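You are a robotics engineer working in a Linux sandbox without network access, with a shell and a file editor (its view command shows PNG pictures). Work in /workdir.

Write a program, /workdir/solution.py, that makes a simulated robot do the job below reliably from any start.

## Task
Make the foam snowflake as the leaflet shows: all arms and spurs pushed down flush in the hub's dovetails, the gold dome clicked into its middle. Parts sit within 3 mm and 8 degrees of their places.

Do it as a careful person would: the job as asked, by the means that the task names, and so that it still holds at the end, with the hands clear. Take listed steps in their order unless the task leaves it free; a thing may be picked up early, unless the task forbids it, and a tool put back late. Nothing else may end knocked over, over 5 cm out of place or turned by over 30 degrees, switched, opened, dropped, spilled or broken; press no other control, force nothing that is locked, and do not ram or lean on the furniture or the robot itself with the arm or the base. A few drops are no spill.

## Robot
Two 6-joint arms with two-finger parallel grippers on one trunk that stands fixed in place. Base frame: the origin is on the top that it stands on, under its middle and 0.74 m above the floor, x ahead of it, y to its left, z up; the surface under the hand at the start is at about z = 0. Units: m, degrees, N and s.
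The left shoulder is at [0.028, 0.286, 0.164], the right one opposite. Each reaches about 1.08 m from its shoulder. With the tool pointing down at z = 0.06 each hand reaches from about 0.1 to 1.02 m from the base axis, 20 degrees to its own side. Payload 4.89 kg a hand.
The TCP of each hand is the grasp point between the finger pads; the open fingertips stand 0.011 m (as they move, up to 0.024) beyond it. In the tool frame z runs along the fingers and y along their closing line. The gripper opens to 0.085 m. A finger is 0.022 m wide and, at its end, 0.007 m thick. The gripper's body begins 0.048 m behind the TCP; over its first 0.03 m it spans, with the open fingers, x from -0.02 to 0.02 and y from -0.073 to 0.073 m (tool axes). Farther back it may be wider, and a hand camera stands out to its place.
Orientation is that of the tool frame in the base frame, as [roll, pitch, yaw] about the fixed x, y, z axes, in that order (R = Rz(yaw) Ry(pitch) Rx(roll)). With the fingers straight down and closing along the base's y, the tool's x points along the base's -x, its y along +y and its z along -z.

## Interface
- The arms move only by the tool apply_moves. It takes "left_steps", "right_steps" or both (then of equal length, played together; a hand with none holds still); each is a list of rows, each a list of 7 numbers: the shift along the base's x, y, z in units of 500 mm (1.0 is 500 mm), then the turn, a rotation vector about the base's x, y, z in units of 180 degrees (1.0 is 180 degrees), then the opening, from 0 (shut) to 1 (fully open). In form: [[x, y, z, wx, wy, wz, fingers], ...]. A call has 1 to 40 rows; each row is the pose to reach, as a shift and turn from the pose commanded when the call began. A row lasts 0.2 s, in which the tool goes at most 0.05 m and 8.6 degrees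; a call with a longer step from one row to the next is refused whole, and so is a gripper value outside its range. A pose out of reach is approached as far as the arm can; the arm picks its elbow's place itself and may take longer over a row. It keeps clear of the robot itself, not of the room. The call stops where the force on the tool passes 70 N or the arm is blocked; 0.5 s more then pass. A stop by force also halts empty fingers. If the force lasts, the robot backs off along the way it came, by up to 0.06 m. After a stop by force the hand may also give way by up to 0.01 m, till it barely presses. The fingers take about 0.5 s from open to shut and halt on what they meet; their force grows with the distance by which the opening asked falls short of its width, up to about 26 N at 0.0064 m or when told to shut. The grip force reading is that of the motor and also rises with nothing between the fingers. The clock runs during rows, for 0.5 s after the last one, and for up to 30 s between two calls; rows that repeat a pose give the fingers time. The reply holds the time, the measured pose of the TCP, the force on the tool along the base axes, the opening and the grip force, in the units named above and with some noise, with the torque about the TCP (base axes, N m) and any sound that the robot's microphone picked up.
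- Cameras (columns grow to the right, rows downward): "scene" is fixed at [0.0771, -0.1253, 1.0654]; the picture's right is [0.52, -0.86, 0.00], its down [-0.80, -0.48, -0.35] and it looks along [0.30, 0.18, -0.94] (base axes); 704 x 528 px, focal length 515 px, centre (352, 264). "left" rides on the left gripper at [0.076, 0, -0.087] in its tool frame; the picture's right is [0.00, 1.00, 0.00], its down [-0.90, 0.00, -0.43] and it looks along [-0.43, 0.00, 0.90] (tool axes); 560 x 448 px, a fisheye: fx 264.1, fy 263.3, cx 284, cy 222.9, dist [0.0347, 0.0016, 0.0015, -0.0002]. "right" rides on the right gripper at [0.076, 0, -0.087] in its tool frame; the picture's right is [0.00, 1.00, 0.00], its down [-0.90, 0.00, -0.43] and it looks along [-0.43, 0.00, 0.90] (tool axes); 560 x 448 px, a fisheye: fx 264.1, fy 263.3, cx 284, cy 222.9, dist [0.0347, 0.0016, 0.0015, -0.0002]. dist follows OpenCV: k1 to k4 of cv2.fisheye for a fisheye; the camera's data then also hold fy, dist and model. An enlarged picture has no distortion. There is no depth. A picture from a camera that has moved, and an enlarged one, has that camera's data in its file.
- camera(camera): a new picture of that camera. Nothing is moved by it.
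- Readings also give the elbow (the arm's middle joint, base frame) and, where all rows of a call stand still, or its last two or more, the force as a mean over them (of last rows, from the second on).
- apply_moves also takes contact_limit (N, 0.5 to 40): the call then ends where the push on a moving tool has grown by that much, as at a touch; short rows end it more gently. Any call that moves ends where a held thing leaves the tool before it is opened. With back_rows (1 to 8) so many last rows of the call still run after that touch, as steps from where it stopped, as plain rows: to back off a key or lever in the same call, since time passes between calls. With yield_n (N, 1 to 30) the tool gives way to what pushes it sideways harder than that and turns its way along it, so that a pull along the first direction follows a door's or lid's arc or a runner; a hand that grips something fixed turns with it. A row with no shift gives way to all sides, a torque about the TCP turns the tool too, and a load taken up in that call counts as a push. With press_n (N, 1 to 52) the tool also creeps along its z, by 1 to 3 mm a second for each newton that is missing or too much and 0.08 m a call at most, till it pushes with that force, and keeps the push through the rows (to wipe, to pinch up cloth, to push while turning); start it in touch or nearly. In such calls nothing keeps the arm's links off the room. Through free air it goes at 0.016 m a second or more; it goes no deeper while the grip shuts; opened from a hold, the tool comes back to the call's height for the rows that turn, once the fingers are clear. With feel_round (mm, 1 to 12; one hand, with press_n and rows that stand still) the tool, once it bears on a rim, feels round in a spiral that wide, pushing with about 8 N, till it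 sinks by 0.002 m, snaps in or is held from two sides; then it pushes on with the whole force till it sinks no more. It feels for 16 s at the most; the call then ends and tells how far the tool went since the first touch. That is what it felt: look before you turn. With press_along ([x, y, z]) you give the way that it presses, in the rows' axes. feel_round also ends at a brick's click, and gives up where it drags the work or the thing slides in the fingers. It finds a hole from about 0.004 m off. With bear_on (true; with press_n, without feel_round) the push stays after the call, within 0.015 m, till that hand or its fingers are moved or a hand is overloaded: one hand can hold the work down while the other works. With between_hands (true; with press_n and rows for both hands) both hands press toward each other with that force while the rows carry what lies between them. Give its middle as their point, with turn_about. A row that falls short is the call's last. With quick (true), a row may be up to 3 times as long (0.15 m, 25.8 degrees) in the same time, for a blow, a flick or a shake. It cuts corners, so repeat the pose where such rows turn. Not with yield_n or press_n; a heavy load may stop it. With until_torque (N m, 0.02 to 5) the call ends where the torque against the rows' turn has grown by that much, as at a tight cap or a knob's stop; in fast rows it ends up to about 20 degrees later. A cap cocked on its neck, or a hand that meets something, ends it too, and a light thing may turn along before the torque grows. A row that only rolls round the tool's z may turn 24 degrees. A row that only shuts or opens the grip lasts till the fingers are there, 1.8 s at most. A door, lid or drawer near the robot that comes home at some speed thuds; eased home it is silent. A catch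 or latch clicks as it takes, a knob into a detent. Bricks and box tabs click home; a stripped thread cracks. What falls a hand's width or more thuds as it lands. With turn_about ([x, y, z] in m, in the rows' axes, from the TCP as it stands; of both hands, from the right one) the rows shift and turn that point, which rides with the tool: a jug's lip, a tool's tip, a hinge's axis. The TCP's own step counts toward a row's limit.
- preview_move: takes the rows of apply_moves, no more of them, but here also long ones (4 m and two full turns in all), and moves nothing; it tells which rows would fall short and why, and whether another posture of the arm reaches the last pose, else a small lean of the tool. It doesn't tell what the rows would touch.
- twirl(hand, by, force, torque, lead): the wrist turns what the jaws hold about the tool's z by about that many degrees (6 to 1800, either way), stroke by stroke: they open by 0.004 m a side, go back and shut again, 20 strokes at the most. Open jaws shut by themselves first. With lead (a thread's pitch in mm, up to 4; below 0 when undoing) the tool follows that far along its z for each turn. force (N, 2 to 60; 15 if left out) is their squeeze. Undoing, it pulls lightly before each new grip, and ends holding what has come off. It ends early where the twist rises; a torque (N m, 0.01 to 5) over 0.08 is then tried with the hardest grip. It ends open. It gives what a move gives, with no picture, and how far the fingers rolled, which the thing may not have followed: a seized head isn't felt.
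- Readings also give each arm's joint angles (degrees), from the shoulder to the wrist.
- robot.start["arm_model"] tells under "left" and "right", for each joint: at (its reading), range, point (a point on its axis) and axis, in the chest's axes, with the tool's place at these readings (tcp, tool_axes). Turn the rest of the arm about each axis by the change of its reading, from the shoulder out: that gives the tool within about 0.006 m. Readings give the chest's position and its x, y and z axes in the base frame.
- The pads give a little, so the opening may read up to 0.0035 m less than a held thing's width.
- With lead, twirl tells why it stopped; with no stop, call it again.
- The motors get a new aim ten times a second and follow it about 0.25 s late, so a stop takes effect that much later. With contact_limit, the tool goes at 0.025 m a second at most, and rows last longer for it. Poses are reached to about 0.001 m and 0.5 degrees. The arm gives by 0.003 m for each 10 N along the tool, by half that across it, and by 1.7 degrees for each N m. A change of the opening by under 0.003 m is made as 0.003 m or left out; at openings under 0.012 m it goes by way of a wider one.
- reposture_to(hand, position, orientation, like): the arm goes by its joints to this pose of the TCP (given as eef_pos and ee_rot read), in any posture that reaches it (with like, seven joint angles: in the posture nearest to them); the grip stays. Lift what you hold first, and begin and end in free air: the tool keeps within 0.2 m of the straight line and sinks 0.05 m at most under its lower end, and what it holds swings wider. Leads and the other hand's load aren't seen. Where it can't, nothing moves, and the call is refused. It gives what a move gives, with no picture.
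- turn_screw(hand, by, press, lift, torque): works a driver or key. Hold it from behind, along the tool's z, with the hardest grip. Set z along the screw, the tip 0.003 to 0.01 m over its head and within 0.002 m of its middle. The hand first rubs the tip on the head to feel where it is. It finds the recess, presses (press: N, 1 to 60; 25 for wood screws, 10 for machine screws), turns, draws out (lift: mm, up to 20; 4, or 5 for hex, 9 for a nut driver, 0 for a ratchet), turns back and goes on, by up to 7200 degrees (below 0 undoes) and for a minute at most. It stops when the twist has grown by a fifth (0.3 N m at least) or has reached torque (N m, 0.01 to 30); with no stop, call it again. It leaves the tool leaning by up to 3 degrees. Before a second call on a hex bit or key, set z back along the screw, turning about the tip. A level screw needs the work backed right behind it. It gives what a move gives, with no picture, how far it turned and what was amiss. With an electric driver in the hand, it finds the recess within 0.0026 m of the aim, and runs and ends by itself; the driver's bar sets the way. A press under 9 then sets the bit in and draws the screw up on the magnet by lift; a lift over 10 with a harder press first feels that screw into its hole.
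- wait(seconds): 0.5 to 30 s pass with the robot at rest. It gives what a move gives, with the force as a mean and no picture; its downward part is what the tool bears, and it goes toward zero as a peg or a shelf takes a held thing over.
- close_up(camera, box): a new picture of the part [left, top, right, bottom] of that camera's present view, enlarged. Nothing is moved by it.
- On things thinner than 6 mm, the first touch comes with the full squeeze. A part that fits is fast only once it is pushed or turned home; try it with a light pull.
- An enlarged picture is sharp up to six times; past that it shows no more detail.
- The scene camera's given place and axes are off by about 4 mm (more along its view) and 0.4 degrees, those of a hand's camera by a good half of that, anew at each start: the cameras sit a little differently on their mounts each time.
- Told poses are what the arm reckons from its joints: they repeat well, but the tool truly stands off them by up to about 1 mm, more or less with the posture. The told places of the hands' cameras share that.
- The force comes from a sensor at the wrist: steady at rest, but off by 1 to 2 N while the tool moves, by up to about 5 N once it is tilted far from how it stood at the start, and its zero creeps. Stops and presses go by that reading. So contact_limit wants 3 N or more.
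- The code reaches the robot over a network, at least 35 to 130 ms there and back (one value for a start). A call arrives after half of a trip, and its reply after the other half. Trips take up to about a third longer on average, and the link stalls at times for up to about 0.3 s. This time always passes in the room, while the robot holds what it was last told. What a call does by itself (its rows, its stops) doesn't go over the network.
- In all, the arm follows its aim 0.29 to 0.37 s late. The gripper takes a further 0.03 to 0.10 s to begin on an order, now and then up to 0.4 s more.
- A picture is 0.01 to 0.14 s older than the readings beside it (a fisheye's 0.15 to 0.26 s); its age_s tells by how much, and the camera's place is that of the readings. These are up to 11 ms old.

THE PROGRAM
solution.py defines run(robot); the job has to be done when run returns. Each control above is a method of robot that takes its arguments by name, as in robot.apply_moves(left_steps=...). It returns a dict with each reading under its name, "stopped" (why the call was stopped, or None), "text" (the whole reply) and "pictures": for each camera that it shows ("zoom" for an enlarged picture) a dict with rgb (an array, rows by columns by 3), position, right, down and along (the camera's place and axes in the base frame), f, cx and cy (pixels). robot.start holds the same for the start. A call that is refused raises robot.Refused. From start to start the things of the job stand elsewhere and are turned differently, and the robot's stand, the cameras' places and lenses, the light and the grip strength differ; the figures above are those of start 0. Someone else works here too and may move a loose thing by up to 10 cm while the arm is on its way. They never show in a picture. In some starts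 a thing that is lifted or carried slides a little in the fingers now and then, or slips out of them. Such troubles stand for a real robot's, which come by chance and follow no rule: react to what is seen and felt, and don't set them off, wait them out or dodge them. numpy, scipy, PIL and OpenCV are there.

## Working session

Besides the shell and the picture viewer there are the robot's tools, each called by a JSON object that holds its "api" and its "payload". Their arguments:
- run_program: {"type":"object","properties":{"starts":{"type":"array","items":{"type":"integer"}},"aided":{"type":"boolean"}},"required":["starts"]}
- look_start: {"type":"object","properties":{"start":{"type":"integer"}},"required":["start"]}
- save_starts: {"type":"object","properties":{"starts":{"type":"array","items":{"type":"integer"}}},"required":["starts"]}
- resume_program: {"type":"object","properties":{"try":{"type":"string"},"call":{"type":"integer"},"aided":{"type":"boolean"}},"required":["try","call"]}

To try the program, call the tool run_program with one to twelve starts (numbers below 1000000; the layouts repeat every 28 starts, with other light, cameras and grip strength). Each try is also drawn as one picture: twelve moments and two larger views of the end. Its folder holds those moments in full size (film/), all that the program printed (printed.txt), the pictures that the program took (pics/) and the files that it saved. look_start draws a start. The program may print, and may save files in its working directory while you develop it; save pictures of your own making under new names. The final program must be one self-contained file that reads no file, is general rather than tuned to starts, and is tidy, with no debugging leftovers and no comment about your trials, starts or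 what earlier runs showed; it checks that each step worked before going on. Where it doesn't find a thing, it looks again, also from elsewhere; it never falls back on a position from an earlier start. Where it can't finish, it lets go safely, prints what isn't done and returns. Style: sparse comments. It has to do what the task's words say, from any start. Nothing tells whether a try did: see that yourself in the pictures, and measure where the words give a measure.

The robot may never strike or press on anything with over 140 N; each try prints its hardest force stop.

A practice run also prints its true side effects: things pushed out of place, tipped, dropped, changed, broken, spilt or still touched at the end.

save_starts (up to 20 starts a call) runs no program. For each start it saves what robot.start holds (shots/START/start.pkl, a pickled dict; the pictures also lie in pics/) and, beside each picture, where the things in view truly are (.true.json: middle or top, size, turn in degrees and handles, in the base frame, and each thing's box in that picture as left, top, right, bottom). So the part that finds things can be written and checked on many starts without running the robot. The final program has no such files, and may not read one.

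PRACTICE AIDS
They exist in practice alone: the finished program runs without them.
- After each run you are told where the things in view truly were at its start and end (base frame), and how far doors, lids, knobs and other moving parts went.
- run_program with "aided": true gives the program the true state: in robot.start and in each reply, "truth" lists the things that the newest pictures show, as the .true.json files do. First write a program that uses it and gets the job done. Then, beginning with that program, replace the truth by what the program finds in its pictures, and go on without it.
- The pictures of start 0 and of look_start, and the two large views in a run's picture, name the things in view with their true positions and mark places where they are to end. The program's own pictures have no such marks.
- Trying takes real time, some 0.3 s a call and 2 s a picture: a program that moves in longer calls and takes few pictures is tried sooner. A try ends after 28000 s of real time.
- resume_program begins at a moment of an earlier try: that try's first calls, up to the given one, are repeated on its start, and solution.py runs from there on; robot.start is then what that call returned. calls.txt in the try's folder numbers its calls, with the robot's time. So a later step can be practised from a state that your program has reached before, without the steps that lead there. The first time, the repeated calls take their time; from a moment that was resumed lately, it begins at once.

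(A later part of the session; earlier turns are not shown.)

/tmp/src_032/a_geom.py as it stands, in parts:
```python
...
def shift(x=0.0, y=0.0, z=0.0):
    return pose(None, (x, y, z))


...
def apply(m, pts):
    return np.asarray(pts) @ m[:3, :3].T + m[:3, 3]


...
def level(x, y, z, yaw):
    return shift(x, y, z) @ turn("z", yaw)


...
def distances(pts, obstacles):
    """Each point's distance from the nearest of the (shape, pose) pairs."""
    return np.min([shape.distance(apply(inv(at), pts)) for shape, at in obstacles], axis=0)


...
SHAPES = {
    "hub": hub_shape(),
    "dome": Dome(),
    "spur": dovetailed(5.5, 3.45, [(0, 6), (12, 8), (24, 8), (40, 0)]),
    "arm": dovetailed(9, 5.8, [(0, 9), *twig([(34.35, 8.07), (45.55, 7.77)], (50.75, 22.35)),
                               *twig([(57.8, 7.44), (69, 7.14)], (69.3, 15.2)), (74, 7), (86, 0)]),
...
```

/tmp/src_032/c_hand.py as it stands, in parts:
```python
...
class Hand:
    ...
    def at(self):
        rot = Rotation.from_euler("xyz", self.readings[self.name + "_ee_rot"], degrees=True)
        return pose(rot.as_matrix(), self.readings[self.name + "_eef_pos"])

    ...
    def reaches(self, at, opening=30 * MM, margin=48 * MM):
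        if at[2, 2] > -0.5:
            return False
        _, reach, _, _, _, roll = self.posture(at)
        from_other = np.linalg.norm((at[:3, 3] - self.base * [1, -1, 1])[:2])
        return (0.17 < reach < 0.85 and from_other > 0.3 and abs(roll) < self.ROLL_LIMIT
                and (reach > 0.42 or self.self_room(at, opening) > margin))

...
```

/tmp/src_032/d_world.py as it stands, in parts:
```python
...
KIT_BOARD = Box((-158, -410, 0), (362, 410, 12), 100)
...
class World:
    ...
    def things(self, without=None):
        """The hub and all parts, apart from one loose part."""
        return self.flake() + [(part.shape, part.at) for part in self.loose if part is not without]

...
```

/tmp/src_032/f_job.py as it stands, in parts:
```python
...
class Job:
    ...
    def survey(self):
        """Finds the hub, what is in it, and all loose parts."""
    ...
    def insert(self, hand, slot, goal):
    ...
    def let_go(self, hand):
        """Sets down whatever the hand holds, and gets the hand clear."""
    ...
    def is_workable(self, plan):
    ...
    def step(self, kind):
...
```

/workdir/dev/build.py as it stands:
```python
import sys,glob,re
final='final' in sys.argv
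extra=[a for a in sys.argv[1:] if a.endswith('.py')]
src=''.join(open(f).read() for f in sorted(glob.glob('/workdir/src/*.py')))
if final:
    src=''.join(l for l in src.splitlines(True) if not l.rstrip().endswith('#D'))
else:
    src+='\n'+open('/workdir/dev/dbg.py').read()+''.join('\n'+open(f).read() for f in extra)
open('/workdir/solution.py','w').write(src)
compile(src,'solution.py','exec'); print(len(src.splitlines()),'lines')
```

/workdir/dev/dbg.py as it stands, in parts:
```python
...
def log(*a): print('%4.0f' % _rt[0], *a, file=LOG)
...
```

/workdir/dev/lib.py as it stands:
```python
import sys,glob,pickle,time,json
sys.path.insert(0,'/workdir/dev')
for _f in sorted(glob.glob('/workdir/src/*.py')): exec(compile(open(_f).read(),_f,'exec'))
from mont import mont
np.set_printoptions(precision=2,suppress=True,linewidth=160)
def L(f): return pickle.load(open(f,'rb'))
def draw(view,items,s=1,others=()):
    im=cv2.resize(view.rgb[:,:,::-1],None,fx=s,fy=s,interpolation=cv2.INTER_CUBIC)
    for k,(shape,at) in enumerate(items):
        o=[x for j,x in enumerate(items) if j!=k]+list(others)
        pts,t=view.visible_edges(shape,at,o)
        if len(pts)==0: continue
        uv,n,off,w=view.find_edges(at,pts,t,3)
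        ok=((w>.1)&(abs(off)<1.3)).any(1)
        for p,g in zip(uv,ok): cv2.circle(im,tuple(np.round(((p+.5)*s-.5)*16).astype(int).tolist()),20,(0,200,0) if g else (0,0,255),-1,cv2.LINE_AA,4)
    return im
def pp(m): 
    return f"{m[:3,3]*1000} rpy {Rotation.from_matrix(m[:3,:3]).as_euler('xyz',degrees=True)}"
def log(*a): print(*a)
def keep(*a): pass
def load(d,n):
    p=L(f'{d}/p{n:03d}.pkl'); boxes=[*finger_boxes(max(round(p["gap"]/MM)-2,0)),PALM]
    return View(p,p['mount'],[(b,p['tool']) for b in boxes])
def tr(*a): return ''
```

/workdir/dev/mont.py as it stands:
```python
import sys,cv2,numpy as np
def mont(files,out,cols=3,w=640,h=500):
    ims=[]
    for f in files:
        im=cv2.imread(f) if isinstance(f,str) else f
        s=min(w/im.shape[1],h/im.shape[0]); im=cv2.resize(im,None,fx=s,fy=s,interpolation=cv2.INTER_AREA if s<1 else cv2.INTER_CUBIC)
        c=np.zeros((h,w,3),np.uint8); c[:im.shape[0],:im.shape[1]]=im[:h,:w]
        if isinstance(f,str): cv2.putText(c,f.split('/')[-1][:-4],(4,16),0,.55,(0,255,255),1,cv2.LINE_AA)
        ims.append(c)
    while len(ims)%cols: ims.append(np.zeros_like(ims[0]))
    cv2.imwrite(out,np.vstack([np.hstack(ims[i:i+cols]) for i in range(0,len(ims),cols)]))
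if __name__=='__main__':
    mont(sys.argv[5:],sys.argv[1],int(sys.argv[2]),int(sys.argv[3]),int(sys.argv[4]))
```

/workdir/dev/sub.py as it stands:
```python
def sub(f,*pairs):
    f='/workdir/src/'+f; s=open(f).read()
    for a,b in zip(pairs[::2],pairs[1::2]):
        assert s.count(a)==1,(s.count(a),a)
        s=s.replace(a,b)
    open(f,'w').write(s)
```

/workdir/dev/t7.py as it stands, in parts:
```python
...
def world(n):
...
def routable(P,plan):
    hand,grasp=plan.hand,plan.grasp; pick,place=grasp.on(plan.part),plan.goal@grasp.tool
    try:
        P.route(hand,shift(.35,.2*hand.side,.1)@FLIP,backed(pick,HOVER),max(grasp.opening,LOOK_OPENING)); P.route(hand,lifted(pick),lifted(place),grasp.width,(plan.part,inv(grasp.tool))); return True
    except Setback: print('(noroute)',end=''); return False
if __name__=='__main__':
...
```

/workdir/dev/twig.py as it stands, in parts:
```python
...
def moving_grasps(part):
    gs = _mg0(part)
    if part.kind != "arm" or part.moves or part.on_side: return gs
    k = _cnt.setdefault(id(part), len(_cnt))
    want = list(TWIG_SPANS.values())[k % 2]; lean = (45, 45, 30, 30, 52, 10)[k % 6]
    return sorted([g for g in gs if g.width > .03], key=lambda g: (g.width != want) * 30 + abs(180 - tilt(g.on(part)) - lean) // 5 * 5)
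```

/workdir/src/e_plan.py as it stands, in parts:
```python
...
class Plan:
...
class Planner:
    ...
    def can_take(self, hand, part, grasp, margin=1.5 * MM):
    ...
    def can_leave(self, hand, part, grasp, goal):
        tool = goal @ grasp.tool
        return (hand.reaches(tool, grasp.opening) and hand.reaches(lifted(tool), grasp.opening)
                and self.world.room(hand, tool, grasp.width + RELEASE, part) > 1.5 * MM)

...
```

```bash
cd /workdir; python dev/sum.py runs/034_* | sed 's/\((pv) \)\{3,\}/(pv...) /g'; for s in 312 313; do grep -A14 -E "PLAN.* arm .*slot None" runs/034_start$s/log.txt | grep -v -E "pic|preview" | sed -E 's/err \[[^]]*\]//' | cut -c1-170; done | head -130
```

```text
034_start312 t 833 Fmax 6 load 0.59/0.87 hub 0.82/0.90 again 0.01/0.95
   rS2 rS8 rS10 lS4 lS0 lS10 rS> rS6 lA> lA1 (pv...) lA> * lA3 (pv...) lA> lA11 (pv...) rA> * rA5 rA5 (pv...) rA> rA9 (pv...) 
   !!line 675: no arm is to be had
   (pv...) 
   !!line 765: no arm is to be had
   (pv...) lA> (pv...) rA> lA7 * rD12 * ~snap {felt 1.2}
034_start313 t 640 Fmax 5 load 0.53/0.85 hub 0.82/0.89 again 0.82/0.94
   lS6 rS2 rS10 rS4 rS0 rS8 rA> rA5 rA> rA1 rA> * rA3 lA> lA7 lA> * lA9 lA> lA11 rD12 * ~snap {felt 0.1}
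 295 PLAN left arm [423.79 152.46  22.  ] rpy [  0.     0.   175.59] slot None lean 48 roll 0 w 54 skew 0 [439.35 208.63  22.  ] rpy [ 0.  0. 60.]
 300    mv l [433.6 305.8 213.2]  F [ 0.8 -0.4  0.1] gap 65.5 
 304    mv l [348.7 158.6  77.5]  F [ 0.8 -0.6 -0.1] gap 65.5 
 304    again arm [-1.34 -0.08 -0.29] rpy [ 0.19  0.1  -0.11] TRUE [424. 153.  22.] yaw 176 tilt 0 seen-true [ 1.14 -0.5  -0.35] 0.94
 305    mv l [372.4 156.6  57.4]  F [ 1.  -0.8  0.3] gap 65.5 
 307    mv l [394.5 154.6  37. ]  F [ 0.5 -0.8  0.2] gap 65.5 
 309    mv l [394.7 155.1  38.1]  F [ 0.2 -0.8  3.3] gap 32.4 
 310    mv l [369.  157.   75.5]  F [ 1.  -0.8  0. ] gap 32.0 
 315    mv l [435.6 107.6 139.6]  F [ 0.6 -0.6  0.1] gap 32.0 
 322    mv l [485.5 288.5  76.8]  F [-0.1 -0.8  1.1] gap 32.0 
 326    mv l [472.6 265.9  38. ]  F [ 0.7 -0.6  3. ] gap 32.4 
 328    mv l [472.6 265.9  38. ]  F [ 0.8 -0.8  2.4] gap 61.9 
 329    mv l [485.6 288.3  61.6]  F [-0.1 -1.   0.8] gap 61.9 
 330    mv l [485.7 288.2  61.5]  F [-0.2 -0.8  1.1] gap 61.9 
--
 357 PLAN left arm [255.36 350.2   22.  ] rpy [  0.     0.   171.88] slot None lean 30 roll 0 w 54 skew 0 [295.28 288.46  22.  ] rpy [  0.   0. 120.]
 368    mv l [281.4 346.1  90.9]  F [0.3 0.9 1. ] gap 65.9 
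 368    again arm [ 0.04 -1.06 -0.6 ] rpy [-0.13 -0.38 -0.05] TRUE [255. 351.  22.] yaw 172 tilt 0 seen-true [ 0.48  0.29 -0.36] 0.97
 370    mv l [266.4 349.7  64.3]  F [-0.3  0.   1. ] gap 65.9 
 372    mv l [251.7 351.4  38.8]  F [0.4 0.5 1.4] gap 65.9 
 373    mv l [252.2 351.7  39.5]  F [1.8 1.9 4.9] gap 32.4 
 375    mv l [268.8 349.   84.3]  F [0.5 0.7 0.8] gap 32.4 
 378    mv l [284.3 307.5  85.3]  F [0.7 1.  0.9] gap 32.4 
 381    mv l [276.  322.8  39.5]  F [0.4 1.  1.2] gap 32.4 stopped in row 14 (left hand): the force on the tool changed by as much as was asked; the 
 383    mv l [276.1 322.8  39.5]  F [0.6 0.8 0.4] gap 62.3 
 384    mv l [284.8 307.4  70.1]  F [0.5 1.3 0.5] gap 62.3 
 386    mv l [284.7 307.5  69.9]  F [0.3 1.  0.4] gap 62.3 
 386 PLAN left arm [277.28 319.64  22.  ] rpy [  0.   0. 120.] slot 3 lean 0 roll 0 w 18 skew 0 
 391    mv l [293.2 303.4  96.9]  F [0.3 0.5 0.2] gap 45.4 
--
 419 PLAN left arm [509.13 347.3   22.  ] rpy [  0.    0.  173.2] slot None lean 30 roll 0 w 39 skew 0 [517.28 283.86  22.  ] rpy [ 0.  0. 90.]
 431    mv l [438.6 355.4  92.4]  F [ 0.6 -0.7 -0.1] gap 50.0 
 431    again arm [-1.79 -1.27  0.12] rpy [ 0.1  -0.02 -0.09] TRUE [510. 349.  22.] yaw 173 tilt 0 seen-true [ 1.07 -0.59  0.14] 0.88
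 432    mv l [455.1 355.3  66.6]  F [ 0.2 -0.5  0.2] gap 50.0 
 434    mv l [471.  353.3  40.9]  F [ 0.4 -0.6  0.5] gap 50.0 
 436    mv l [470.2 353.   41.6]  F [-0.4 -0.1  3.4] gap 23.8 
 438    mv l [453.2 355.1  86.1]  F [ 0.5 -0.6 -0.3] gap 23.8 
 442    mv l [517.5 378.4  87.9]  F [ 1.1 -0.6  0.4] gap 23.8 
 446    mv l [517.4 361.   41.9]  F [ 0.5 -1.2  1.5] gap 23.8 
 448    mv l [517.4 361.   41.8]  F [ 0.2 -1.2  1.5] gap 47.5 
 449    mv l [517.1 377.8  72.1]  F [ 0.4 -0.8  0.9] gap 47.5 
 450    mv l [517.2 377.7  72.2]  F [ 0.4 -0.9  1. ] gap 50.8 
 450 PLAN left arm [517.28 319.86  22.  ] rpy [ 0.  0. 90.] slot 11 lean 0 roll 0 w 18 skew 0 
 454    mv l [517.9 303.9  99.7]  F [0.4 0.3 0.4] gap 44.6 
--
 490 PLAN right arm [ 198.58 -277.42   15.05] rpy [ 15.57  -4.37 -97.55] slot None lean 40 roll 0 w 54 skew 0 [ 257.83 -244.38   22.  ] rpy [  0.   0. -90.]
 496    mv r [ 196.2 -243.    80.9]  F [ 0.2  1.  -1.1] gap 65.5 
 496    again arm [ 1.23 -0.16  0.26] rpy [-0.17 -0.2  -0.1 ] TRUE [ 198. -279.   16.] yaw -98 tilt 16 seen-true [ 0.11  0.43 -0.55] 0.96
 496    mv r [ 195.9 -263.3   58.3]  F [-0.2  0.7  0.1] gap 65.5 
 499    mv r [ 195.6 -282.8   35.2]  F [-0.1  1.  -0.6] gap 65.5 
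 500    mv r [ 195.6 -282.8   35.5]  F [-0.1  1.5 -0.2] gap 33.1 
 502    mv r [ 195.6 -260.6   77.5]  F [-0.1  0.8 -0.6] gap 33.1 
 504    mv r [ 266.3 -266.2   85. ]  F [-0.2  0.9 -0.5] gap 33.1 
 508    mv r [ 261.  -286.1   44.2]  F [0.8 0.4 0.6] gap 33.1 stopped in row 14 (right hand): the force on the tool changed by as much as was asked; the
 510    mv r [ 261.  -286.1   44.2]  F [ 0.3  0.5 -0.5] gap 61.6 
 511    mv r [ 265.2 -266.3   72.5]  F [-0.4  0.5 -0.5] gap 61.9 
 512    mv r [ 265.3 -266.4   72.4]  F [-0.2  0.3 -0.3] gap 61.9 
 512 PLAN right arm [ 257.83 -280.38   22.  ] rpy [  0.   0. -90.] slot 5 lean 0 roll 0 w 18 skew 0 
 517    mv r [ 272.  -260.3   96.7]  F [ 0.1  0.4 -0.1] gap 44.6 
--
 562 PLAN right arm [ 398.06 -330.69   22.  ] rpy [   0.      0.   -172.32] slot None lean 6 roll 0 w 39 skew 0 [ 415.85 -269.08   22.  ] rpy [   0.    0. -120.]
 573    mv r [ 382.6 -463.8  222.8]  F [ 0.  -0.2 -0.1] gap 50.0 
 577    mv r [ 357.  -336.4   98.8]  F [-0.6 -0.1  0.5] gap 50.0 
 577    again arm [-0.47  2.19 -0.18] rpy [ 0.26 -0.21 -0.05] TRUE [ 398. -333.   22.] yaw -172 tilt 0 seen-true [ 0.81  0.24 -0.05] 0.95
 578    mv r [ 360.1 -337.8   69.2]  F [-0.1  0.   0.2] gap 50.0 
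 581    mv r [ 363.2 -337.7   39.6]  F [-0.2  0.   0.4] gap 50.0 
 582    mv r [ 363.3 -337.7   40.1]  F [-1.   0.1  3.6] gap 23.8 
 584    mv r [ 359.2 -337.8   88.6]  F [-0.2 -0.5 -0.8] gap 23.8 
 587    mv r [ 377.9 -334.2   90.2]  F [-0.3 -1.   0.7] gap 23.8 
 590    mv r [ 379.9 -331.5   40. ]  F [0.  0.  0.4] gap 23.8 
 592    mv r [ 379.9 -331.5   39.9]  F [-0.3  0.1  0. ] gap 47.2 
 593    mv r [ 377.6 -334.5   75.2]  F [ 0.2 -0.3 -0.3] gap 47.2 
 595    mv r [ 377.7 -334.5   75.2]  F [ 0.2 -0.3 -0.3] gap 50.4 
 595 PLAN right arm [ 397.85 -300.25   22.  ] rpy [   0.    0. -120.] slot 9 lean 0 roll 0 w 18 skew 0 
--
 686 PLAN left arm [241.9   16.42  22.  ] rpy [  0.     0.   -29.92] slot None lean 25 roll 0 w 54 skew 0 [ 239.72 -191.56   22.  ] rpy [ 0.  0. 60.]
 695    mv l [285.    4.3  95.9]  F [-0.3  0.9  1.4] gap 66.2 
 695    again arm [-0.58  0.04 -0.1 ] rpy [-0.03  0.03 -0.06] TRUE [241.  17.  22.] yaw -30 tilt 0 seen-true [ 0.4  -0.29 -0.12] 0.94
 696    mv l [272.4   7.1  68.9]  F [-0.1  0.4  1.6] gap 66.2 
 698    mv l [260.    9.   41.7]  F [0.4 0.1 1.4] gap 66.2 
 700    mv l [259.8   8.7  42.6]  F [0.3 0.7 4.1] gap 33.1 
 701    mv l [273.9   7.1  88.3]  F [0.4 0.6 0.8] gap 33.1 
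 706    mv l [ 268.1 -127.4   89.5]  F [ 0.4 -0.7  0.7] gap 33.1 
 709    mv l [ 264.9 -142.2   43.1]  F [ 0.2 -0.3  2.4] gap 33.1 
 711    mv l [ 264.9 -142.2   43.1]  F [ 0.2 -0.5  1.6] gap 61.9 
 712    mv l [ 267.6 -127.1   74.2]  F [ 0.5 -1.3  0. ] gap 61.9 
 714    mv l [ 267.6 -127.3   74.5]  F [ 0.3 -1.4  0.5] gap 61.9 
--
 722 PLAN right arm [ 257.72 -160.38   22.  ] rpy [ 0.  0. 60.] slot None lean 0 roll 0 w 18 skew 0 [ 308.92 -198.36   22.  ] rpy [  0.   0. 150.]
 726    mv r [ 249.4 -174.8   99.5]  F [ 0.2 -0.2 -0.2] gap 45.4 
 726    again arm [-2.76  0.98 -0.49] rpy [ 0.14 -0.07 -0.91] TRUE [ 256. -163.   22.] yaw 59 tilt 0 seen-true [-0.02  0.42 -0.45] 0.93
 727    mv r [ 247.5 -176.6   70.1]  F [ 0.  -0.1  0. ] gap 32.0 
 730    mv r [ 247.5 -176.9   39.5]  F [ 0.4 -0.1  0.1] gap 32.0 
 731    mv r [ 247.5 -176.9   39.4]  F [ 0.1 -0.2  0.1] gap 10.4 
 733    mv r [ 247.4 -176.9   89.5]  F [ 0.5 -0.3 -0.6] gap 10.4 
 737    mv r [ 292.2 -188.6   89.6]  F [-0.3 -0.1  0.2] gap 10.4 
 740    mv r [ 292.4 -188.6   39.6]  F [-0.1 -0.2 -0.3] gap 10.4 
 742    mv r [ 292.4 -188.6   39.6]  F [-0.1 -0.2 -0.3] gap 25.9 
 744    mv r [ 291.7 -189.    74.7]  F [-0.3  0.  -0.5] gap 25.9 
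 745    mv r [ 291.7 -189.    74.6]  F [ 0.   0.2 -0.8] gap 50.0 
 750    mv r [ 350.2 -600.2  339.7]  F [ 0.3 -0.2 -0.5] gap 50.0 
 750 PLAN left arm [ 277.74 -180.36   22.  ] rpy [  0.   0. 150.] slot 7 lean 0 roll 0 w 18 skew 0 
 260 PLAN right arm [ 191.63 -312.95   19.05] rpy [-0.07 -9.27 -1.02] slot None lean 45 roll 0 w 54 skew 0 [ 295.   -320.91   22.  ] rpy [  0.   0. 120.]
 268    mv r [ 263.5 -313.9   81.4]  F [ 0.1 -1.7  0.1] gap 65.9 
 268    again arm [ 0.77 -1.06 -1.65] rpy [ 0.06 -0.11  0.25] TRUE [ 193. -314.   18.] yaw -1 tilt 9 seen-true [-0.37  0.12 -0.39] 0.94
 270    mv r [ 242.7 -314.2   57.9]  F [-0.3 -1.7  0.3] gap 65.9 
 272    mv r [ 221.8 -313.4   37.2]  F [-0.5 -1.6  0.2] gap 65.9 
 273    mv r [ 222.5 -314.    38.2]  F [ 1.2 -1.5  4.7] gap 31.7 
 275    mv r [ 246.1 -314.5   76.9]  F [-0.9 -1.5 -0.3] gap 31.7 
 281    mv r [ 246.6 -236.2   72.9]  F [ 0.3  2.9 -0.9] gap 31.7 
 284    mv r [ 260.7 -261.2   37.6]  F [0.4 2.3 1. ] gap 31.7 
 286    mv r [ 260.7 -261.2   37.5]  F [ 0.   2.3 -0.7] gap 62.3 
 288    mv r [ 246.7 -236.5   58.3]  F [ 0.2  2.  -1.2] gap 62.3 
 289    mv r [ 246.8 -236.7   58.3]  F [ 0.7  1.9 -1.1] gap 62.3 
 289 PLAN right arm [ 277.   -289.74   22.  ] rpy [  0.   0. 120.] slot 5 lean 0 roll 0 w 18 skew 0 
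 295    mv r [ 284.9 -303.3   99.4]  F [ 0.   0.8 -0.3] gap 45.4 
--
 318 PLAN right arm [ 497.3  -368.06   22.  ] rpy [ 0.    0.   62.99] slot None lean 24 roll 0 w 39 skew 0 [ 440.77 -370.29   22.  ] rpy [0. 0. 0.]
 324    mv r [ 527.6 -308.2   95.4]  F [-0.7  0.8  0.1] gap 52.9 
 324    again arm [ 2.01  0.04 -0.04] rpy [-0.32 -0.1   0.  ] TRUE [ 498. -367.   22.] yaw 63 tilt 0 seen-true [0.17 0.75 0.02] 0.87
 325    mv r [ 522.7 -316.9   68.2]  F [-0.4  1.   0.7] gap 52.9 
 328    mv r [ 517.5 -328.2   40.8]  F [-0.4  1.   0.7] gap 52.9 
 329    mv r [ 518.  -327.6   41.6]  F [-0.9  0.8  3.5] gap 22.7 
 331    mv r [ 523.5 -315.7   87.3]  F [-0.5  0.8 -0.4] gap 22.7 
 334    mv r [ 534.8 -370.1   88.9]  F [-0.3 -0.4  0.7] gap 22.7 
 338    mv r [ 520.  -369.9   41.7]  F [-0.5 -0.7  0.7] gap 22.7 
 340    mv r [ 520.  -369.9   41.7]  F [-0.3 -0.7  0.4] gap 47.5 
 341    mv r [ 534.3 -370.1   74.3]  F [-0.7 -0.8  0. ] gap 47.9 
 343    mv r [ 534.3 -370.2   74.2]  F [-0.5 -0.7 -0.4] gap 50.8 
 343 PLAN right arm [ 476.77 -370.29   22.  ] rpy [0. 0. 0.] slot 1 lean 0 roll 0 w 18 skew 0 
```

```bash
cd /workdir; grep preview runs/034_start312/log.txt | sed -E 's/^ *([0-9]+) /\1 /' | cut -c1-330 | awk '{k=$1; if(c[k]++<1) print}' | head -24; grep -c preview runs/034_start312/log.txt
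```

```text
357 preview left left hand would fall short: row 19, 20, 21, 22, 23 (row 19: the arm would meet the other arm; short by 0.026 m and 11.0 degrees; no clear posture reaches the last pose from here; it does with the tool turned by [-26.0, 15.0, 0.0] degrees about the base axes)
419 preview left left hand would fall short: row 21, 22, 23, 24, 25 (row 21: the arm would meet the other arm; short by 0.026 m and 12.0 degrees; no clear posture reaches the last pose from here; it does with the tool turned by [-26.0, 15.0, 0.0] degrees about the base axes)
478 preview left left hand would fall short: row 16, 17, 18, 19, 20 (row 16: the arm would meet the other arm; short by 0.026 m and 11.0 degrees; no clear posture reaches the last pose from here; it does with the tool turned by [-26.0, 15.0, 0.0] degrees about the base axes)
562 preview left left hand would fall short: row 17, 18, 19, 20, 21 (row 17: the arm would meet the other arm; short by 0.027 m and 12.0 degrees; no clear posture reaches the last pose from here; it does with the tool turned by [-26.0, 15.0, 0.0] degrees about the base axes)
628 preview left left hand would fall short: row 17, 18, 19, 20, 21 (row 17: the arm would meet the other arm; short by 0.026 m and 11.0 degrees; no clear posture reaches the last pose from here; it does with the tool turned by [-26.0, 15.0, 0.0] degrees about the base axes)
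641 preview left left hand would fall short: row 17, 18, 19, 20, 21 (row 17: the arm would meet the other arm; short by 0.027 m and 12.0 degrees; no clear posture reaches the last pose from here; it does with the tool turned by [-26.0, 15.0, 0.0] degrees about the base axes)
655 preview left left hand would fall short: row 17, 18, 19, 20, 21 (row 17: the arm would meet the other arm; short by 0.026 m and 11.0 degrees; no clear posture reaches the last pose from here; it does with the tool turned by [-26.0, 15.0, 0.0] degrees about the base axes)
664 preview left left hand would fall short: row 17, 18, 19, 20, 21 (row 17: the arm would meet the other arm; short by 0.026 m and 11.0 degrees; no clear posture reaches the last pose from here; it does with the tool turned by [-26.0, 15.0, 0.0] degrees about the base axes)
677 preview left left hand would fall short: row 17, 18, 19, 20, 21 (row 17: the arm would meet the other arm; short by 0.026 m and 11.0 degrees; no clear posture reaches the last pose from here; it does with the tool turned by [-26.0, 15.0, 0.0] degrees about the base axes)
686 preview left left hand would fall short: row 17, 18, 19, 20, 21 (row 17: the arm would meet the other arm; short by 0.026 m and 11.0 degrees; no clear posture reaches the last pose from here; it does with the tool turned by [-26.0, 15.0, 0.0] degrees about the base axes)
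714 preview left left hand would fall short: row 3, 4, 5, 6 (row 3: the arm would meet the other arm; short by 0.007 m and 3.0 degrees; another posture of the arm reaches the last pose)
250
```

```bash
cd /workdir; python - <<'E'
import sys; sys.path.insert(0,'dev')
from sub import sub
sub('c_hand.py','''        from_other = np.linalg.norm((at[:3, 3] - self.base * [1, -1, 1])[:2])
''','''        tool_ends = apply(at, [[0, 0, 0], [0, 0, -self.TOOL_LENGTH]])
        from_other = np.linalg.norm((tool_ends - self.base * [1, -1, 1])[:, :2], axis=1).min()
''')
E
export OMP_NUM_THREADS=1 OPENBLAS_NUM_THREADS=1; python dev/t7.py | grep -c -v STUCK; (timeout 500 python dev/t21.py 0 220 > /tmp/a.txt &  timeout 500 python dev/t21.py 300 520 > /tmp/b.txt; wait); cat /tmp/a.txt /tmp/b.txt | wc -l; grep -h -E "STUCK|LOOP" /tmp/a.txt /tmp/b.txt | sed 's/(noroute)//g' | cut -c1-200
```

```text
28
440
358 [ 0.33 -0.02] 1.0s rrrrlSTUCK spur [([0.158, 0.355, 0.019], 28, 21)]
```

```bash
cd /workdir; cat > dev/nearbase.py <<'E'
_build0 = Job.build
def _build(self):
    self.survey()
    rng = np.random.default_rng(int(abs(self.robot.start["left_eef_pos"][0]) * 1e4))
    for hand in self.hands:
        done = False
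        for _ in range(60):
            b = rng.uniform(-75, 5) * hand.side; r = rng.uniform(.122, .135); yaw = b + rng.uniform(-50, 50)
            m = hand.base + r * np.array([np.cos(np.radians(b)), np.sin(np.radians(b)), 0]) + [0, 0, .0105]
            goal = level(*m, yaw) @ shift(*-SHAPES["arm"].middle)
            pts = apply(goal, SHAPES["arm"].hull)
            if distances(pts, self.world.things() + [(KIT_BOARD, self.world.kit)]).min() < .004: continue
            for part in sorted([p for p in self.world.loose if p.kind == "arm" and not p.on_side], key=lambda p: np.linalg.norm(p.middle - hand.base))[:3]:
                gs = [g for g in moving_grasps(part) if g.width > .03 and self.planner.can_leave(hand, part, g, goal) and self.planner.can_take(hand, part, g)][:3]
                for g in gs:
                    plan = Plan(hand, part, g, goal)
                    if self.is_workable(plan):
                        self.choose = lambda kind: plan
                        try: self.step("arm")
                        except Setback as e: log("note prep", e); self.let_go(hand)
                        del self.choose
                        done = True; break
                if done: break
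            if done: log("note placed", m, yaw); break
    return _build0(self)
Job.build = _build
E
python dev/build.py dev/nearbase.py
```

```text
1703 lines
```

{"api": "run_program", "payload": {"starts": [315,323,325,335], "aided": true}}

```text
start 315: the program ran to its end; ended at 661 s after 457 calls; force stops 0; side effects: none; picture: runs/035_start315/film.png
truly, at the start (base frame, m): snowflake arm middle [0.234, 0.362, 0.022], turned -38.0 degrees; snowflake spur middle [0.38, 0.213, 0.022], turned 177.0 degrees; snowflake arm middle [0.313, -0.181, 0.022], turned -109.0 degrees; snowflake spur middle [0.342, 0.009, 0.022], turned 162.0 degrees; snowflake arm middle [0.219, 0.17, 0.022], turned 180.0 degrees; snowflake spur middle [0.376, 0.308, 0.022], turned 102.0 degrees; snowflake arm middle [0.22, -0.008, 0.023], turned 177.0 degrees; snowflake spur middle [0.42, -0.076, 0.022], turned 0.0 degrees; snowflake arm middle [0.409, 0.486, 0.022], turned 76.0 degrees; snowflake spur middle [0.501, 0.302, 0.022], turned -103.0 degrees; snowflake arm middle [0.42, -0.153, 0.022], turned 98.0 degrees; snowflake spur middle [0.241, 0.091, 0.022], turned -174.0 degrees; centre dome middle [0.538, -0.186, 0.028], turned -60.0 degrees; snowflake leaflet middle [0.636, 0.13, 0.145], turned -90.0 degrees; snowflake kit board middle [0.479, 0.13, 0.012], turned -90.0 degrees; snowflake hub middle [0.377, 0.13, 0.022], turned -90.0 degrees
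truly, at the end (base frame, m): snowflake arm middle [0.458, 0.084, 0.022], turned -30.0 degrees; snowflake spur middle [0.342, 0.19, 0.022], turned 120.0 degrees; snowflake arm middle [0.377, 0.038, 0.022], turned -90.0 degrees; snowflake spur middle [0.342, 0.07, 0.022], turned -120.0 degrees; snowflake arm middle [0.297, 0.083, 0.022], turned -150.0 degrees; snowflake spur middle [0.412, 0.07, 0.022], turned -60.0 degrees; snowflake arm middle [0.297, 0.177, 0.022], turned 150.0 degrees; snowflake spur middle [0.446, 0.13, 0.022], turned 0.0 degrees; snowflake arm middle [0.457, 0.176, 0.022], turned 30.0 degrees; snowflake spur middle [0.412, 0.19, 0.022], turned 60.0 degrees; snowflake arm middle [0.377, 0.222, 0.022], turned 90.0 degrees; snowflake spur middle [0.308, 0.13, 0.022], turned -180.0 degrees; centre dome middle [0.377, 0.13, 0.038], turned -31.0 degrees
The snowflake is complete.

start 323: the program ran to its end; ended at 1740 s after 1749 calls; force stops 0; side effects: none; picture: runs/035_start323/film.png
truly, at the start (base frame, m): snowflake arm middle [0.217, 0.419, 0.022], turned -65.0 degrees; snowflake spur middle [0.178, 0.293, 0.01], turned -7.0 degrees; snowflake arm middle [0.358, -0.369, 0.022], turned -10.0 degrees; snowflake spur middle [0.477, -0.087, 0.022], turned 36.0 degrees; snowflake arm middle [0.5, 0.358, 0.022], turned -18.0 degrees; snowflake spur middle [0.267, 0.006, 0.022], turned -107.0 degrees; snowflake arm middle [0.191, -0.1, 0.018], turned -173.0 degrees; snowflake spur middle [0.433, -0.176, 0.022], turned -63.0 degrees; snowflake arm middle [0.489, 0.148, 0.022], turned 90.0 degrees; snowflake spur middle [0.302, 0.129, 0.022], turned -120.0 degrees; snowflake arm middle [0.33, -0.213, 0.022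], turned 145.0 degrees; snowflake spur middle [0.185, -0.257, 0.01], turned 113.0 degrees; centre dome middle [0.549, -0.23, 0.028], turned -9.0 degrees; snowflake leaflet middle [0.636, 0.03, 0.145], turned -90.0 degrees; snowflake kit board middle [0.479, 0.03, 0.012], turned -90.0 degrees; snowflake hub middle [0.377, 0.03, 0.022], turned -90.0 degrees
truly, at the end (base frame, m): snowflake arm middle [0.108, 0.293, 0.01], turned -44.0 degrees; snowflake spur middle [0.178, 0.293, 0.01], turned -7.0 degrees; snowflake spur middle [0.412, 0.089, 0.022], turned 60.0 degrees; snowflake arm middle [0.5, 0.358, 0.022], turned -18.0 degrees; snowflake spur middle [0.343, -0.03, 0.022], turned -120.0 degrees; snowflake arm middle [0.191, -0.1, 0.018], turned -173.0 degrees; snowflake spur middle [0.412, -0.029, 0.022], turned -59.0 degrees; snowflake arm middle [0.489, 0.148, 0.022], turned 90.0 degrees; snowflake spur middle [0.308, 0.03, 0.022], turned -180.0 degrees; snowflake arm middle [0.33, -0.213, 0.022], turned 145.0 degrees; snowflake spur middle [0.446, 0.03, 0.022], turned 0.0 degrees; centre dome middle [0.549, -0.23, 0.028], turned -9.0 degrees
Looking again: the spur is not where it was.
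Looking again: the spur is not where it was.
Looking again: the spur is not where it was.
Looking again: the spur is not where it was.
Looking again: the spur is not where it was.
Looking again: the spur is not where it was.
Looking again: the spur is not where it was.
Looking again: the spur is not where it was.
Looking again: the spur is not where it was.
Looking again: the spur is not where it was.
Looking again: the spur is not where it was.
Looking again: the spur is not where it was.
Looking again: the spur is not where it was.
Looking again: the spur is not where it was.
Looking again: the spur is not where it was.
Not done, still to be seated: 6 arm, 1 spur, 1 dome

start 325: the program ran to its end; ended at 741 s after 490 calls; force stops 0; side effects: none; picture: runs/035_start325/film.png
truly, at the start (base frame, m): snowflake arm middle [0.192, 0.288, 0.018], turned 154.0 degrees; snowflake spur middle [0.275, -0.023, 0.022], turned -15.0 degrees; snowflake arm middle [0.501, -0.386, 0.022], turned -108.0 degrees; snowflake spur middle [0.482, -0.299, 0.022], turned -159.0 degrees; snowflake arm middle [0.328, 0.302, 0.022], turned -71.0 degrees; snowflake spur middle [0.267, -0.091, 0.022], turned 110.0 degrees; snowflake arm middle [0.235, -0.293, 0.022], turned 154.0 degrees; snowflake spur middle [0.393, -0.275, 0.022], turned 113.0 degrees; snowflake arm middle [0.303, 0.159, 0.022], turned 0.0 degrees; snowflake spur middle [0.2, 0.092, 0.008], turned -92.0 degrees; snowflake arm middle [0.463, -0.146, 0.022], turned -152.0 degrees; snowflake spur middle [0.342, 0.085, 0.022], turned 30.0 degrees; centre dome middle [0.56, -0.284, 0.028], turned -170.0 degrees; snowflake leaflet middle [0.636, -0.02, 0.145], turned -90.0 degrees; snowflake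 kit board middle [0.479, -0.02, 0.012], turned -90.0 degrees; snowflake hub middle [0.377, -0.02, 0.022], turned -90.0 degrees
truly, at the end (base frame, m): snowflake arm middle [0.377, 0.073, 0.022], turned 90.0 degrees; snowflake spur middle [0.447, -0.02, 0.022], turned 0.0 degrees; snowflake arm middle [0.457, -0.066, 0.022], turned -30.0 degrees; snowflake spur middle [0.343, -0.08, 0.022], turned -120.0 degrees; snowflake arm middle [0.457, 0.026, 0.022], turned 30.0 degrees; snowflake spur middle [0.342, 0.04, 0.022], turned 120.0 degrees; snowflake arm middle [0.297, 0.027, 0.022], turned 150.0 degrees; snowflake spur middle [0.308, -0.02, 0.022], turned -180.0 degrees; snowflake arm middle [0.298, -0.066, 0.022], turned -150.0 degrees; snowflake spur middle [0.412, -0.081, 0.022], turned -60.0 degrees; snowflake arm middle [0.377, -0.112, 0.022], turned -90.0 degrees; snowflake spur middle [0.412, 0.04, 0.022], turned 60.0 degrees; centre dome middle [0.377, -0.02, 0.038], turned -140.0 degrees
The snowflake is complete.

start 335: the program ran to its end; ended at 742 s after 507 calls; force stops 0; side effects: none; picture: runs/035_start335/film.png
truly, at the start (base frame, m): snowflake arm middle [0.308, 0.262, 0.022], turned 90.0 degrees; snowflake spur middle [0.472, 0.266, 0.022], turned -30.0 degrees; snowflake arm middle [0.323, -0.063, 0.022], turned 177.0 degrees; snowflake spur middle [0.202, -0.274, 0.011], turned -126.0 degrees; snowflake arm middle [0.367, 0.381, 0.022], turned 85.0 degrees; snowflake spur middle [0.178, 0.354, 0.01], turned 177.0 degrees; snowflake arm middle [0.351, -0.265, 0.022], turned -81.0 degrees; snowflake spur middle [0.223, 0.197, 0.022], turned -172.0 degrees; snowflake arm middle [0.452, 0.381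, 0.022], turned 93.0 degrees; snowflake spur middle [0.292, 0.063, 0.022], turned -80.0 degrees; snowflake arm middle [0.181, -0.141, 0.01], turned -60.0 degrees; snowflake spur middle [0.474, -0.309, 0.022], turned -180.0 degrees; centre dome middle [0.546, -0.231, 0.028], turned 75.0 degrees; snowflake leaflet middle [0.636, 0.08, 0.145], turned -90.0 degrees; snowflake kit board middle [0.479, 0.08, 0.012], turned -90.0 degrees; snowflake hub middle [0.377, 0.08, 0.022], turned -90.0 degrees
truly, at the end (base frame, m): snowflake arm middle [0.458, 0.034, 0.022], turned -30.0 degrees; snowflake spur middle [0.447, 0.08, 0.022], turned 0.0 degrees; snowflake arm middle [0.298, 0.126, 0.022], turned 150.0 degrees; snowflake spur middle [0.342, 0.14, 0.022], turned 120.0 degrees; snowflake arm middle [0.457, 0.127, 0.022], turned 30.0 degrees; snowflake spur middle [0.412, 0.14, 0.022], turned 60.0 degrees; snowflake arm middle [0.298, 0.034, 0.022], turned -150.0 degrees; snowflake spur middle [0.308, 0.08, 0.022], turned -180.0 degrees; snowflake arm middle [0.377, 0.173, 0.022], turned 90.0 degrees; snowflake spur middle [0.412, 0.02, 0.022], turned -60.0 degrees; snowflake arm middle [0.377, -0.012, 0.022], turned -90.0 degrees; snowflake spur middle [0.343, 0.02, 0.022], turned -120.0 degrees; centre dome middle [0.377, 0.08, 0.038], turned 105.0 degrees
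The snowflake is complete.
```

```bash
cd /workdir; python dev/sum.py runs/035_* | sed 's/\((pv) \)\{3,\}/(pv...) /g' | cut -c1-260 | head -24; n=$(grep -n SETBACK runs/035_start323/log.txt | head -1 | cut -d: -f1); sed -n "$((n-26)),$((n+1))p" runs/035_start323/log.txt | sed -E 's/err \[[^]]*\]//' | cut -c1-230
```

```text
035_start315 t 661 Fmax 5 load 0.68/0.85 hub 0.82/0.89 again 0.84/0.94
   (pv...) rA> {placed [ 0.13 -0.31 0.01] 12.467343082532892} lA> * {placed [0.15 0.32 0.01] -9.839493172893981} rS0 lS8 lS6 lS10 rS4 lS2 lA7 lA1 rA5 rA9 rA9 rA> rA3 lA> lA11 rD12 * ~snap {felt 0.2}
035_start323 t 1740 Fmax 3 load 0.70/0.83 hub 0.81/0.91 again 0.18/0.63
   rA> {placed [ 0.11 -0.3 0.01] 29.331370481595954} lA> * {placed [0.1 0.3 0.01] -46.093246706623205} lS8 lS6 rS2 rS2 rS10 rS> rS0 lS> 
   !!line 427: the spur is not where it was
   lS> 
   !!line 555: the spur is not where it was
   lS> lS> lS> lS> lS> lS> lS> lS> lS> lS> lS> 
   !!line 733: the spur is not where it was
   lS> lS> lS> lS> 
   !!line 870: the spur is not where it was
   lS> 
   !!line 991: the spur is not where it was
   lS> lS> lS> lS> lS> lS> lS> lS> lS> lS> lS> lS> lS> lS> lS> 
   !!line 1187: the spur is not where it was
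   lS> 
   !!line 1309: the spur is not where it was
   lS> lS> lS> lS> lS> lS> lS> lS> lS> lS> lS> lS> lS> lS> lS> 
   !!line 1506: the spur is not where it was
   lS> 
   !!line 1628: the spur is not where it was
   lS> 
   !!line 1750: the spur is not where it was
   lS> lS> lS> lS> lS> 
 358    pic 124 r (560, 560)
 358    load [-0.35 -0.24  0.55] rpy [ 0.    0.09 -0.01] TRUE [446.  30.  45.] yaw 0 tilt 0 seen-true [ 0.67 -0.35 -0.08] 0.81
 358    hub [377.7   29.67  21.64] rpy [-0.07 -0.17  0.12] TRUE [377.  30.  22.] yaw -90 tilt 0 seen-true [ 0.7  -0.33 -0.36] 0.91
 358    error [ 0.1   0.04  0.03 -0.01  0.14 -0.02]
 361    mv r [452.   30.4  53.5]  F [0.  0.4 0.1] gap 9.1 
 364    mv r [451.9  30.1  39.6]  F [-0.1  0.3  1.1] gap 9.1 
 364    pic 125 r (560, 560)
 364    load [ 0.46  0.2  -0.94] rpy [-0.01 -0.91  0.09] TRUE [446.  30.  22.] yaw 0 tilt 1 seen-true [ 1.68 -0.07 -1.22] 0.70
 364    hub [377.57  29.9   21.61] rpy [-0.09 -0.11  0.14] TRUE [377.  30.  22.] yaw -90 tilt 0 seen-true [ 0.57 -0.1  -0.39] 0.81
 364    in [ 0.49 -0.21 -0.35] rpy [-0.24 -1.31  0.32]
 366    mv r [451.9  30.2  39.6]  F [-0.1  0.6  0.6] gap 23.9 
 367    mv r [451.4  30.   74.3]  F [-0.1  0.3 -0.6] gap 23.9 
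 368    mv r [451.4  30.   74.1]  F [-0.1  0.3 -0.5] gap 50.2 
 368    pic 126 r (560, 560)
 368    hub [377.59  29.78  21.78] rpy [-0.1  -0.12  0.13] TRUE [377.  30.  22.] yaw -90 tilt 0 seen-true [ 0.59 -0.22 -0.22] 0.90
 368    seat 0 [-0.32 -0.23  0.61] rpy [-0.26  0.27  0.28] TRUE [446.  30.  22.] yaw 0 tilt 0 seen-true [ 0.37 -0.24  0.48] 0.84
 374    mv r [ 349.8 -599.8  339.8]  F [0.8 0.7 0. ] gap 50.2 
 374 PLAN left spur [177.04 292.23  10.  ] rpy [ 0.    0.   -7.15] slot None lean 36 roll 0 w 16 skew 0 [242.98 259.86  22.  ] rpy [0. 0. 0.]
 379    mv l [231.5 284.6  78. ]  F [ 0.3  1.7 -1.2] gap 45.2 
 379    pic 127 l (560, 560)
 379    again spur [0.12 0.91 0.27] rpy [ 0.22 -0.66  0.11] TRUE [178. 293.  10.] yaw -7 tilt 0 seen-true [-0.72  0.15  0.41] 0.57
 379    pic 128 l (448, 560)
 379    pic 129 l (560, 560)
 379 identify spur [177.04 292.23  10.  ] 0.65 [177.41 293.5   10.  ] rpy [ 0.    0.   -7.01]TRUE [178. 293.  10.] yaw -7 tilt 0 seen-true [-0.59  0.5   0.  ]
 379    pic 130 l (560, 560)
 379 identify spur [178.47 292.87  28.  ] 0.75 [174.51 293.34  12.41] rpy [-0.8  21.34 -6.79]TRUE [178. 293.  10.] yaw -7 tilt 0 seen-true [-3.49  0.34  2.41]
 379 SETBACK the spur is not where it was
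 382    mv l [235.3 284.1  83.6]  F [ 0.2  1.6 -1.7] gap 45.2 
```

```bash
cd /workdir; python - <<'E'
import sys; sys.path.insert(0,'dev')
from lib import *
v=load('runs/035_start323',127)
at=level(.1778,.2930,.01,-7)@shift(*-SHAPES['spur'].middle)
w=load('runs/035_start323',128)
mont([v.rgb[:,:,::-1],draw(v,[(SHAPES['spur'],at)]),w.rgb[:,:,::-1]],'/tmp/m.png',3,560,560)
E
grep -E "again|identify spur|doubtful" runs/035_start323/log.txt | sed -n 22,50p | cut -c1-200
```

```text
 262 identify spur [475.55 -87.06  22.  ] 0.27 [484.47 -46.    31.82] rpy [ 16.86 -37.9   52.63]TRUE [478. -32.  22.] yaw 54 tilt 0 seen-true [  6.47 -14.     9.82]
 262 identify spur [457.45  -8.29  28.  ] 0.96 [478.32 -32.74  22.  ] rpy [ 0.    0.   53.97]TRUE [478. -32.  22.] yaw 54 tilt 0 seen-true [ 0.32 -0.74  0.  ]
 265    again spur [ 0.06 -0.02 -0.23] rpy [-0.14 -0.09 -0.04] TRUE [478. -32.  22.] yaw 54 tilt 0 seen-true [ 0.38 -0.71 -0.21] 0.97
 292    again spur [ 0.66  0.78 -0.38] rpy [-0.05 -0.14 -0.03] TRUE [ 433. -176.   22.] yaw -63 tilt 0 seen-true [ 0.42  0.38 -0.34] 1.00
 323    again spur [ 0.57  0.25 -0.2 ] rpy [-0.1  -0.61  0.09] TRUE [ 185. -257.   10.] yaw 113 tilt 0 seen-true [ 0.71 -0.13 -0.06] 1.00
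 346    again spur [ 0.76 -0.64  0.01] rpy [-0.09  0.    0.21] TRUE [ 277. -300.   22.] yaw 0 tilt 0 seen-true [ 0.8  -0.7   0.01] 1.00
 379    again spur [0.12 0.91 0.27] rpy [ 0.22 -0.66  0.11] TRUE [178. 293.  10.] yaw -7 tilt 0 seen-true [-0.72  0.15  0.41] 0.57
 379 identify spur [177.04 292.23  10.  ] 0.65 [177.41 293.5   10.  ] rpy [ 0.    0.   -7.01]TRUE [178. 293.  10.] yaw -7 tilt 0 seen-true [-0.59  0.5   0.  ]
 379 identify spur [178.47 292.87  28.  ] 0.75 [174.51 293.34  12.41] rpy [-0.8  21.34 -6.79]TRUE [178. 293.  10.] yaw -7 tilt 0 seen-true [-3.49  0.34  2.41]
 389 identify spur [177.29 287.88  28.  ] 0.95 [176.85 292.72  10.  ] rpy [ 0.    0.   -7.18]TRUE [178. 293.  10.] yaw -7 tilt 0 seen-true [-1.15 -0.28  0.  ]
 467    again spur [0.41 0.65 0.33] rpy [ 0.11 -0.6   0.13] TRUE [178. 293.  10.] yaw -7 tilt 0 seen-true [-0.66  0.35  0.46] 0.50
 467 identify spur [176.85 292.72  10.  ] 0.60 [177.38 293.65  10.  ] rpy [ 0.    0.   -6.99]TRUE [178. 293.  10.] yaw -7 tilt 0 seen-true [-0.62  0.65 -0.  ]
 467 identify spur [178.79 293.06  28.  ] 0.68 [177.87 292.84  11.37] rpy [-2.61 -2.61 -7.05]TRUE [178. 293.  10.] yaw -7 tilt 0 seen-true [-0.13 -0.16  1.37]
 477 identify spur [177.38 287.53  28.  ] 0.94 [177.05 292.28  10.  ] rpy [ 0.    0.   -7.15]TRUE [178. 293.  10.] yaw -7 tilt 0 seen-true [-0.95 -0.72 -0.  ]
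 553    again spur [0.06 1.18 0.42] rpy [ 1.   -0.7   0.09] TRUE [178. 293.  10.] yaw -7 tilt 0 seen-true [-0.75  0.47  0.58] 0.55
 553 identify spur [177.05 292.28  10.  ] 0.60 [177.25 293.59  10.  ] rpy [ 0.    0.   -6.96]TRUE [178. 293.  10.] yaw -7 tilt 0 seen-true [-0.75  0.59  0.  ]
 553 identify spur [178.43 293.03  28.  ] 0.88 [174.81 294.     9.47] rpy [ 1.89 15.23 -7.01]TRUE [178. 293.  10.] yaw -7 tilt 0 seen-true [-3.19  1.   -0.53]
 557    again spur [ 2.77 -0.41 -2.19] rpy [ -2.6  -15.19   0.45] TRUE [178. 293.  10.] yaw -7 tilt 0 seen-true [-0.7   0.34  0.02] 0.82
 560    again spur [ 0.11 -0.26  0.58] rpy [-0.69 -0.66  0.01] TRUE [178. 293.  10.] yaw -7 tilt 0 seen-true [-0.62  0.08  0.73] 0.55
 560 identify spur [177.3  293.34  10.  ] 0.86 [174.66 293.05   9.94] rpy [-2.75 16.54 -7.07]TRUE [178. 293.  10.] yaw -7 tilt 0 seen-true [-3.34  0.05 -0.06]
 564    again spur [ 2.89  0.51 -2.87] rpy [  2.65 -16.62  -0.83] TRUE [178. 293.  10.] yaw -7 tilt 0 seen-true [-0.83  0.11  0.07] 0.91
 567    again spur [0.46 0.53 0.19] rpy [ 1.22 -1.38  0.07] TRUE [178. 293.  10.] yaw -7 tilt 0 seen-true [-0.32  0.6   0.5 ] 0.58
 567 identify spur [177.15 293.11  10.  ] 0.61 [177.85 292.96  11.02] rpy [-2.58 -2.23 -7.02]TRUE [178. 293.  10.] yaw -7 tilt 0 seen-true [-0.15 -0.04  1.02]
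 567 identify spur [178.78 293.18  28.  ] 0.88 [174.84 294.1   11.19] rpy [ 1.8  19.02 -7.04]TRUE [178. 293.  10.] yaw -7 tilt 0 seen-true [-3.16  1.1   1.19]
 571    again spur [ 1.72 -0.94 -2.86] rpy [ -2.38 -12.49   0.6 ] TRUE [178. 293.  10.] yaw -7 tilt 0 seen-true [-1.96  0.15  0.66] 0.91
 574    again spur [ 1.33  0.33 -1.91] rpy [ 0.18 -7.3  -0.29] TRUE [178. 293.  10.] yaw -7 tilt 0 seen-true [-0.75  0.27  0.26] 1.00
 577    again spur [-0.01 -0.11  0.42] rpy [ 0.66 -0.67  0.01] TRUE [178. 293.  10.] yaw -7 tilt 0 seen-true [-0.81  0.17  0.58] 0.53
 577 identify spur [177.22 293.27  10.  ] 0.89 [174.38 293.29  11.18] rpy [-0.58 18.86 -7.02]TRUE [178. 293.  10.] yaw -7 tilt 0 seen-true [-3.62  0.29  1.18]
 580    again spur [ 1.52  0.29 -2.28] rpy [ 0.53 -9.21 -0.21] TRUE [178. 293.  10.] yaw -7 tilt 0 seen-true [-2.39  0.38  0.55] 0.92
```

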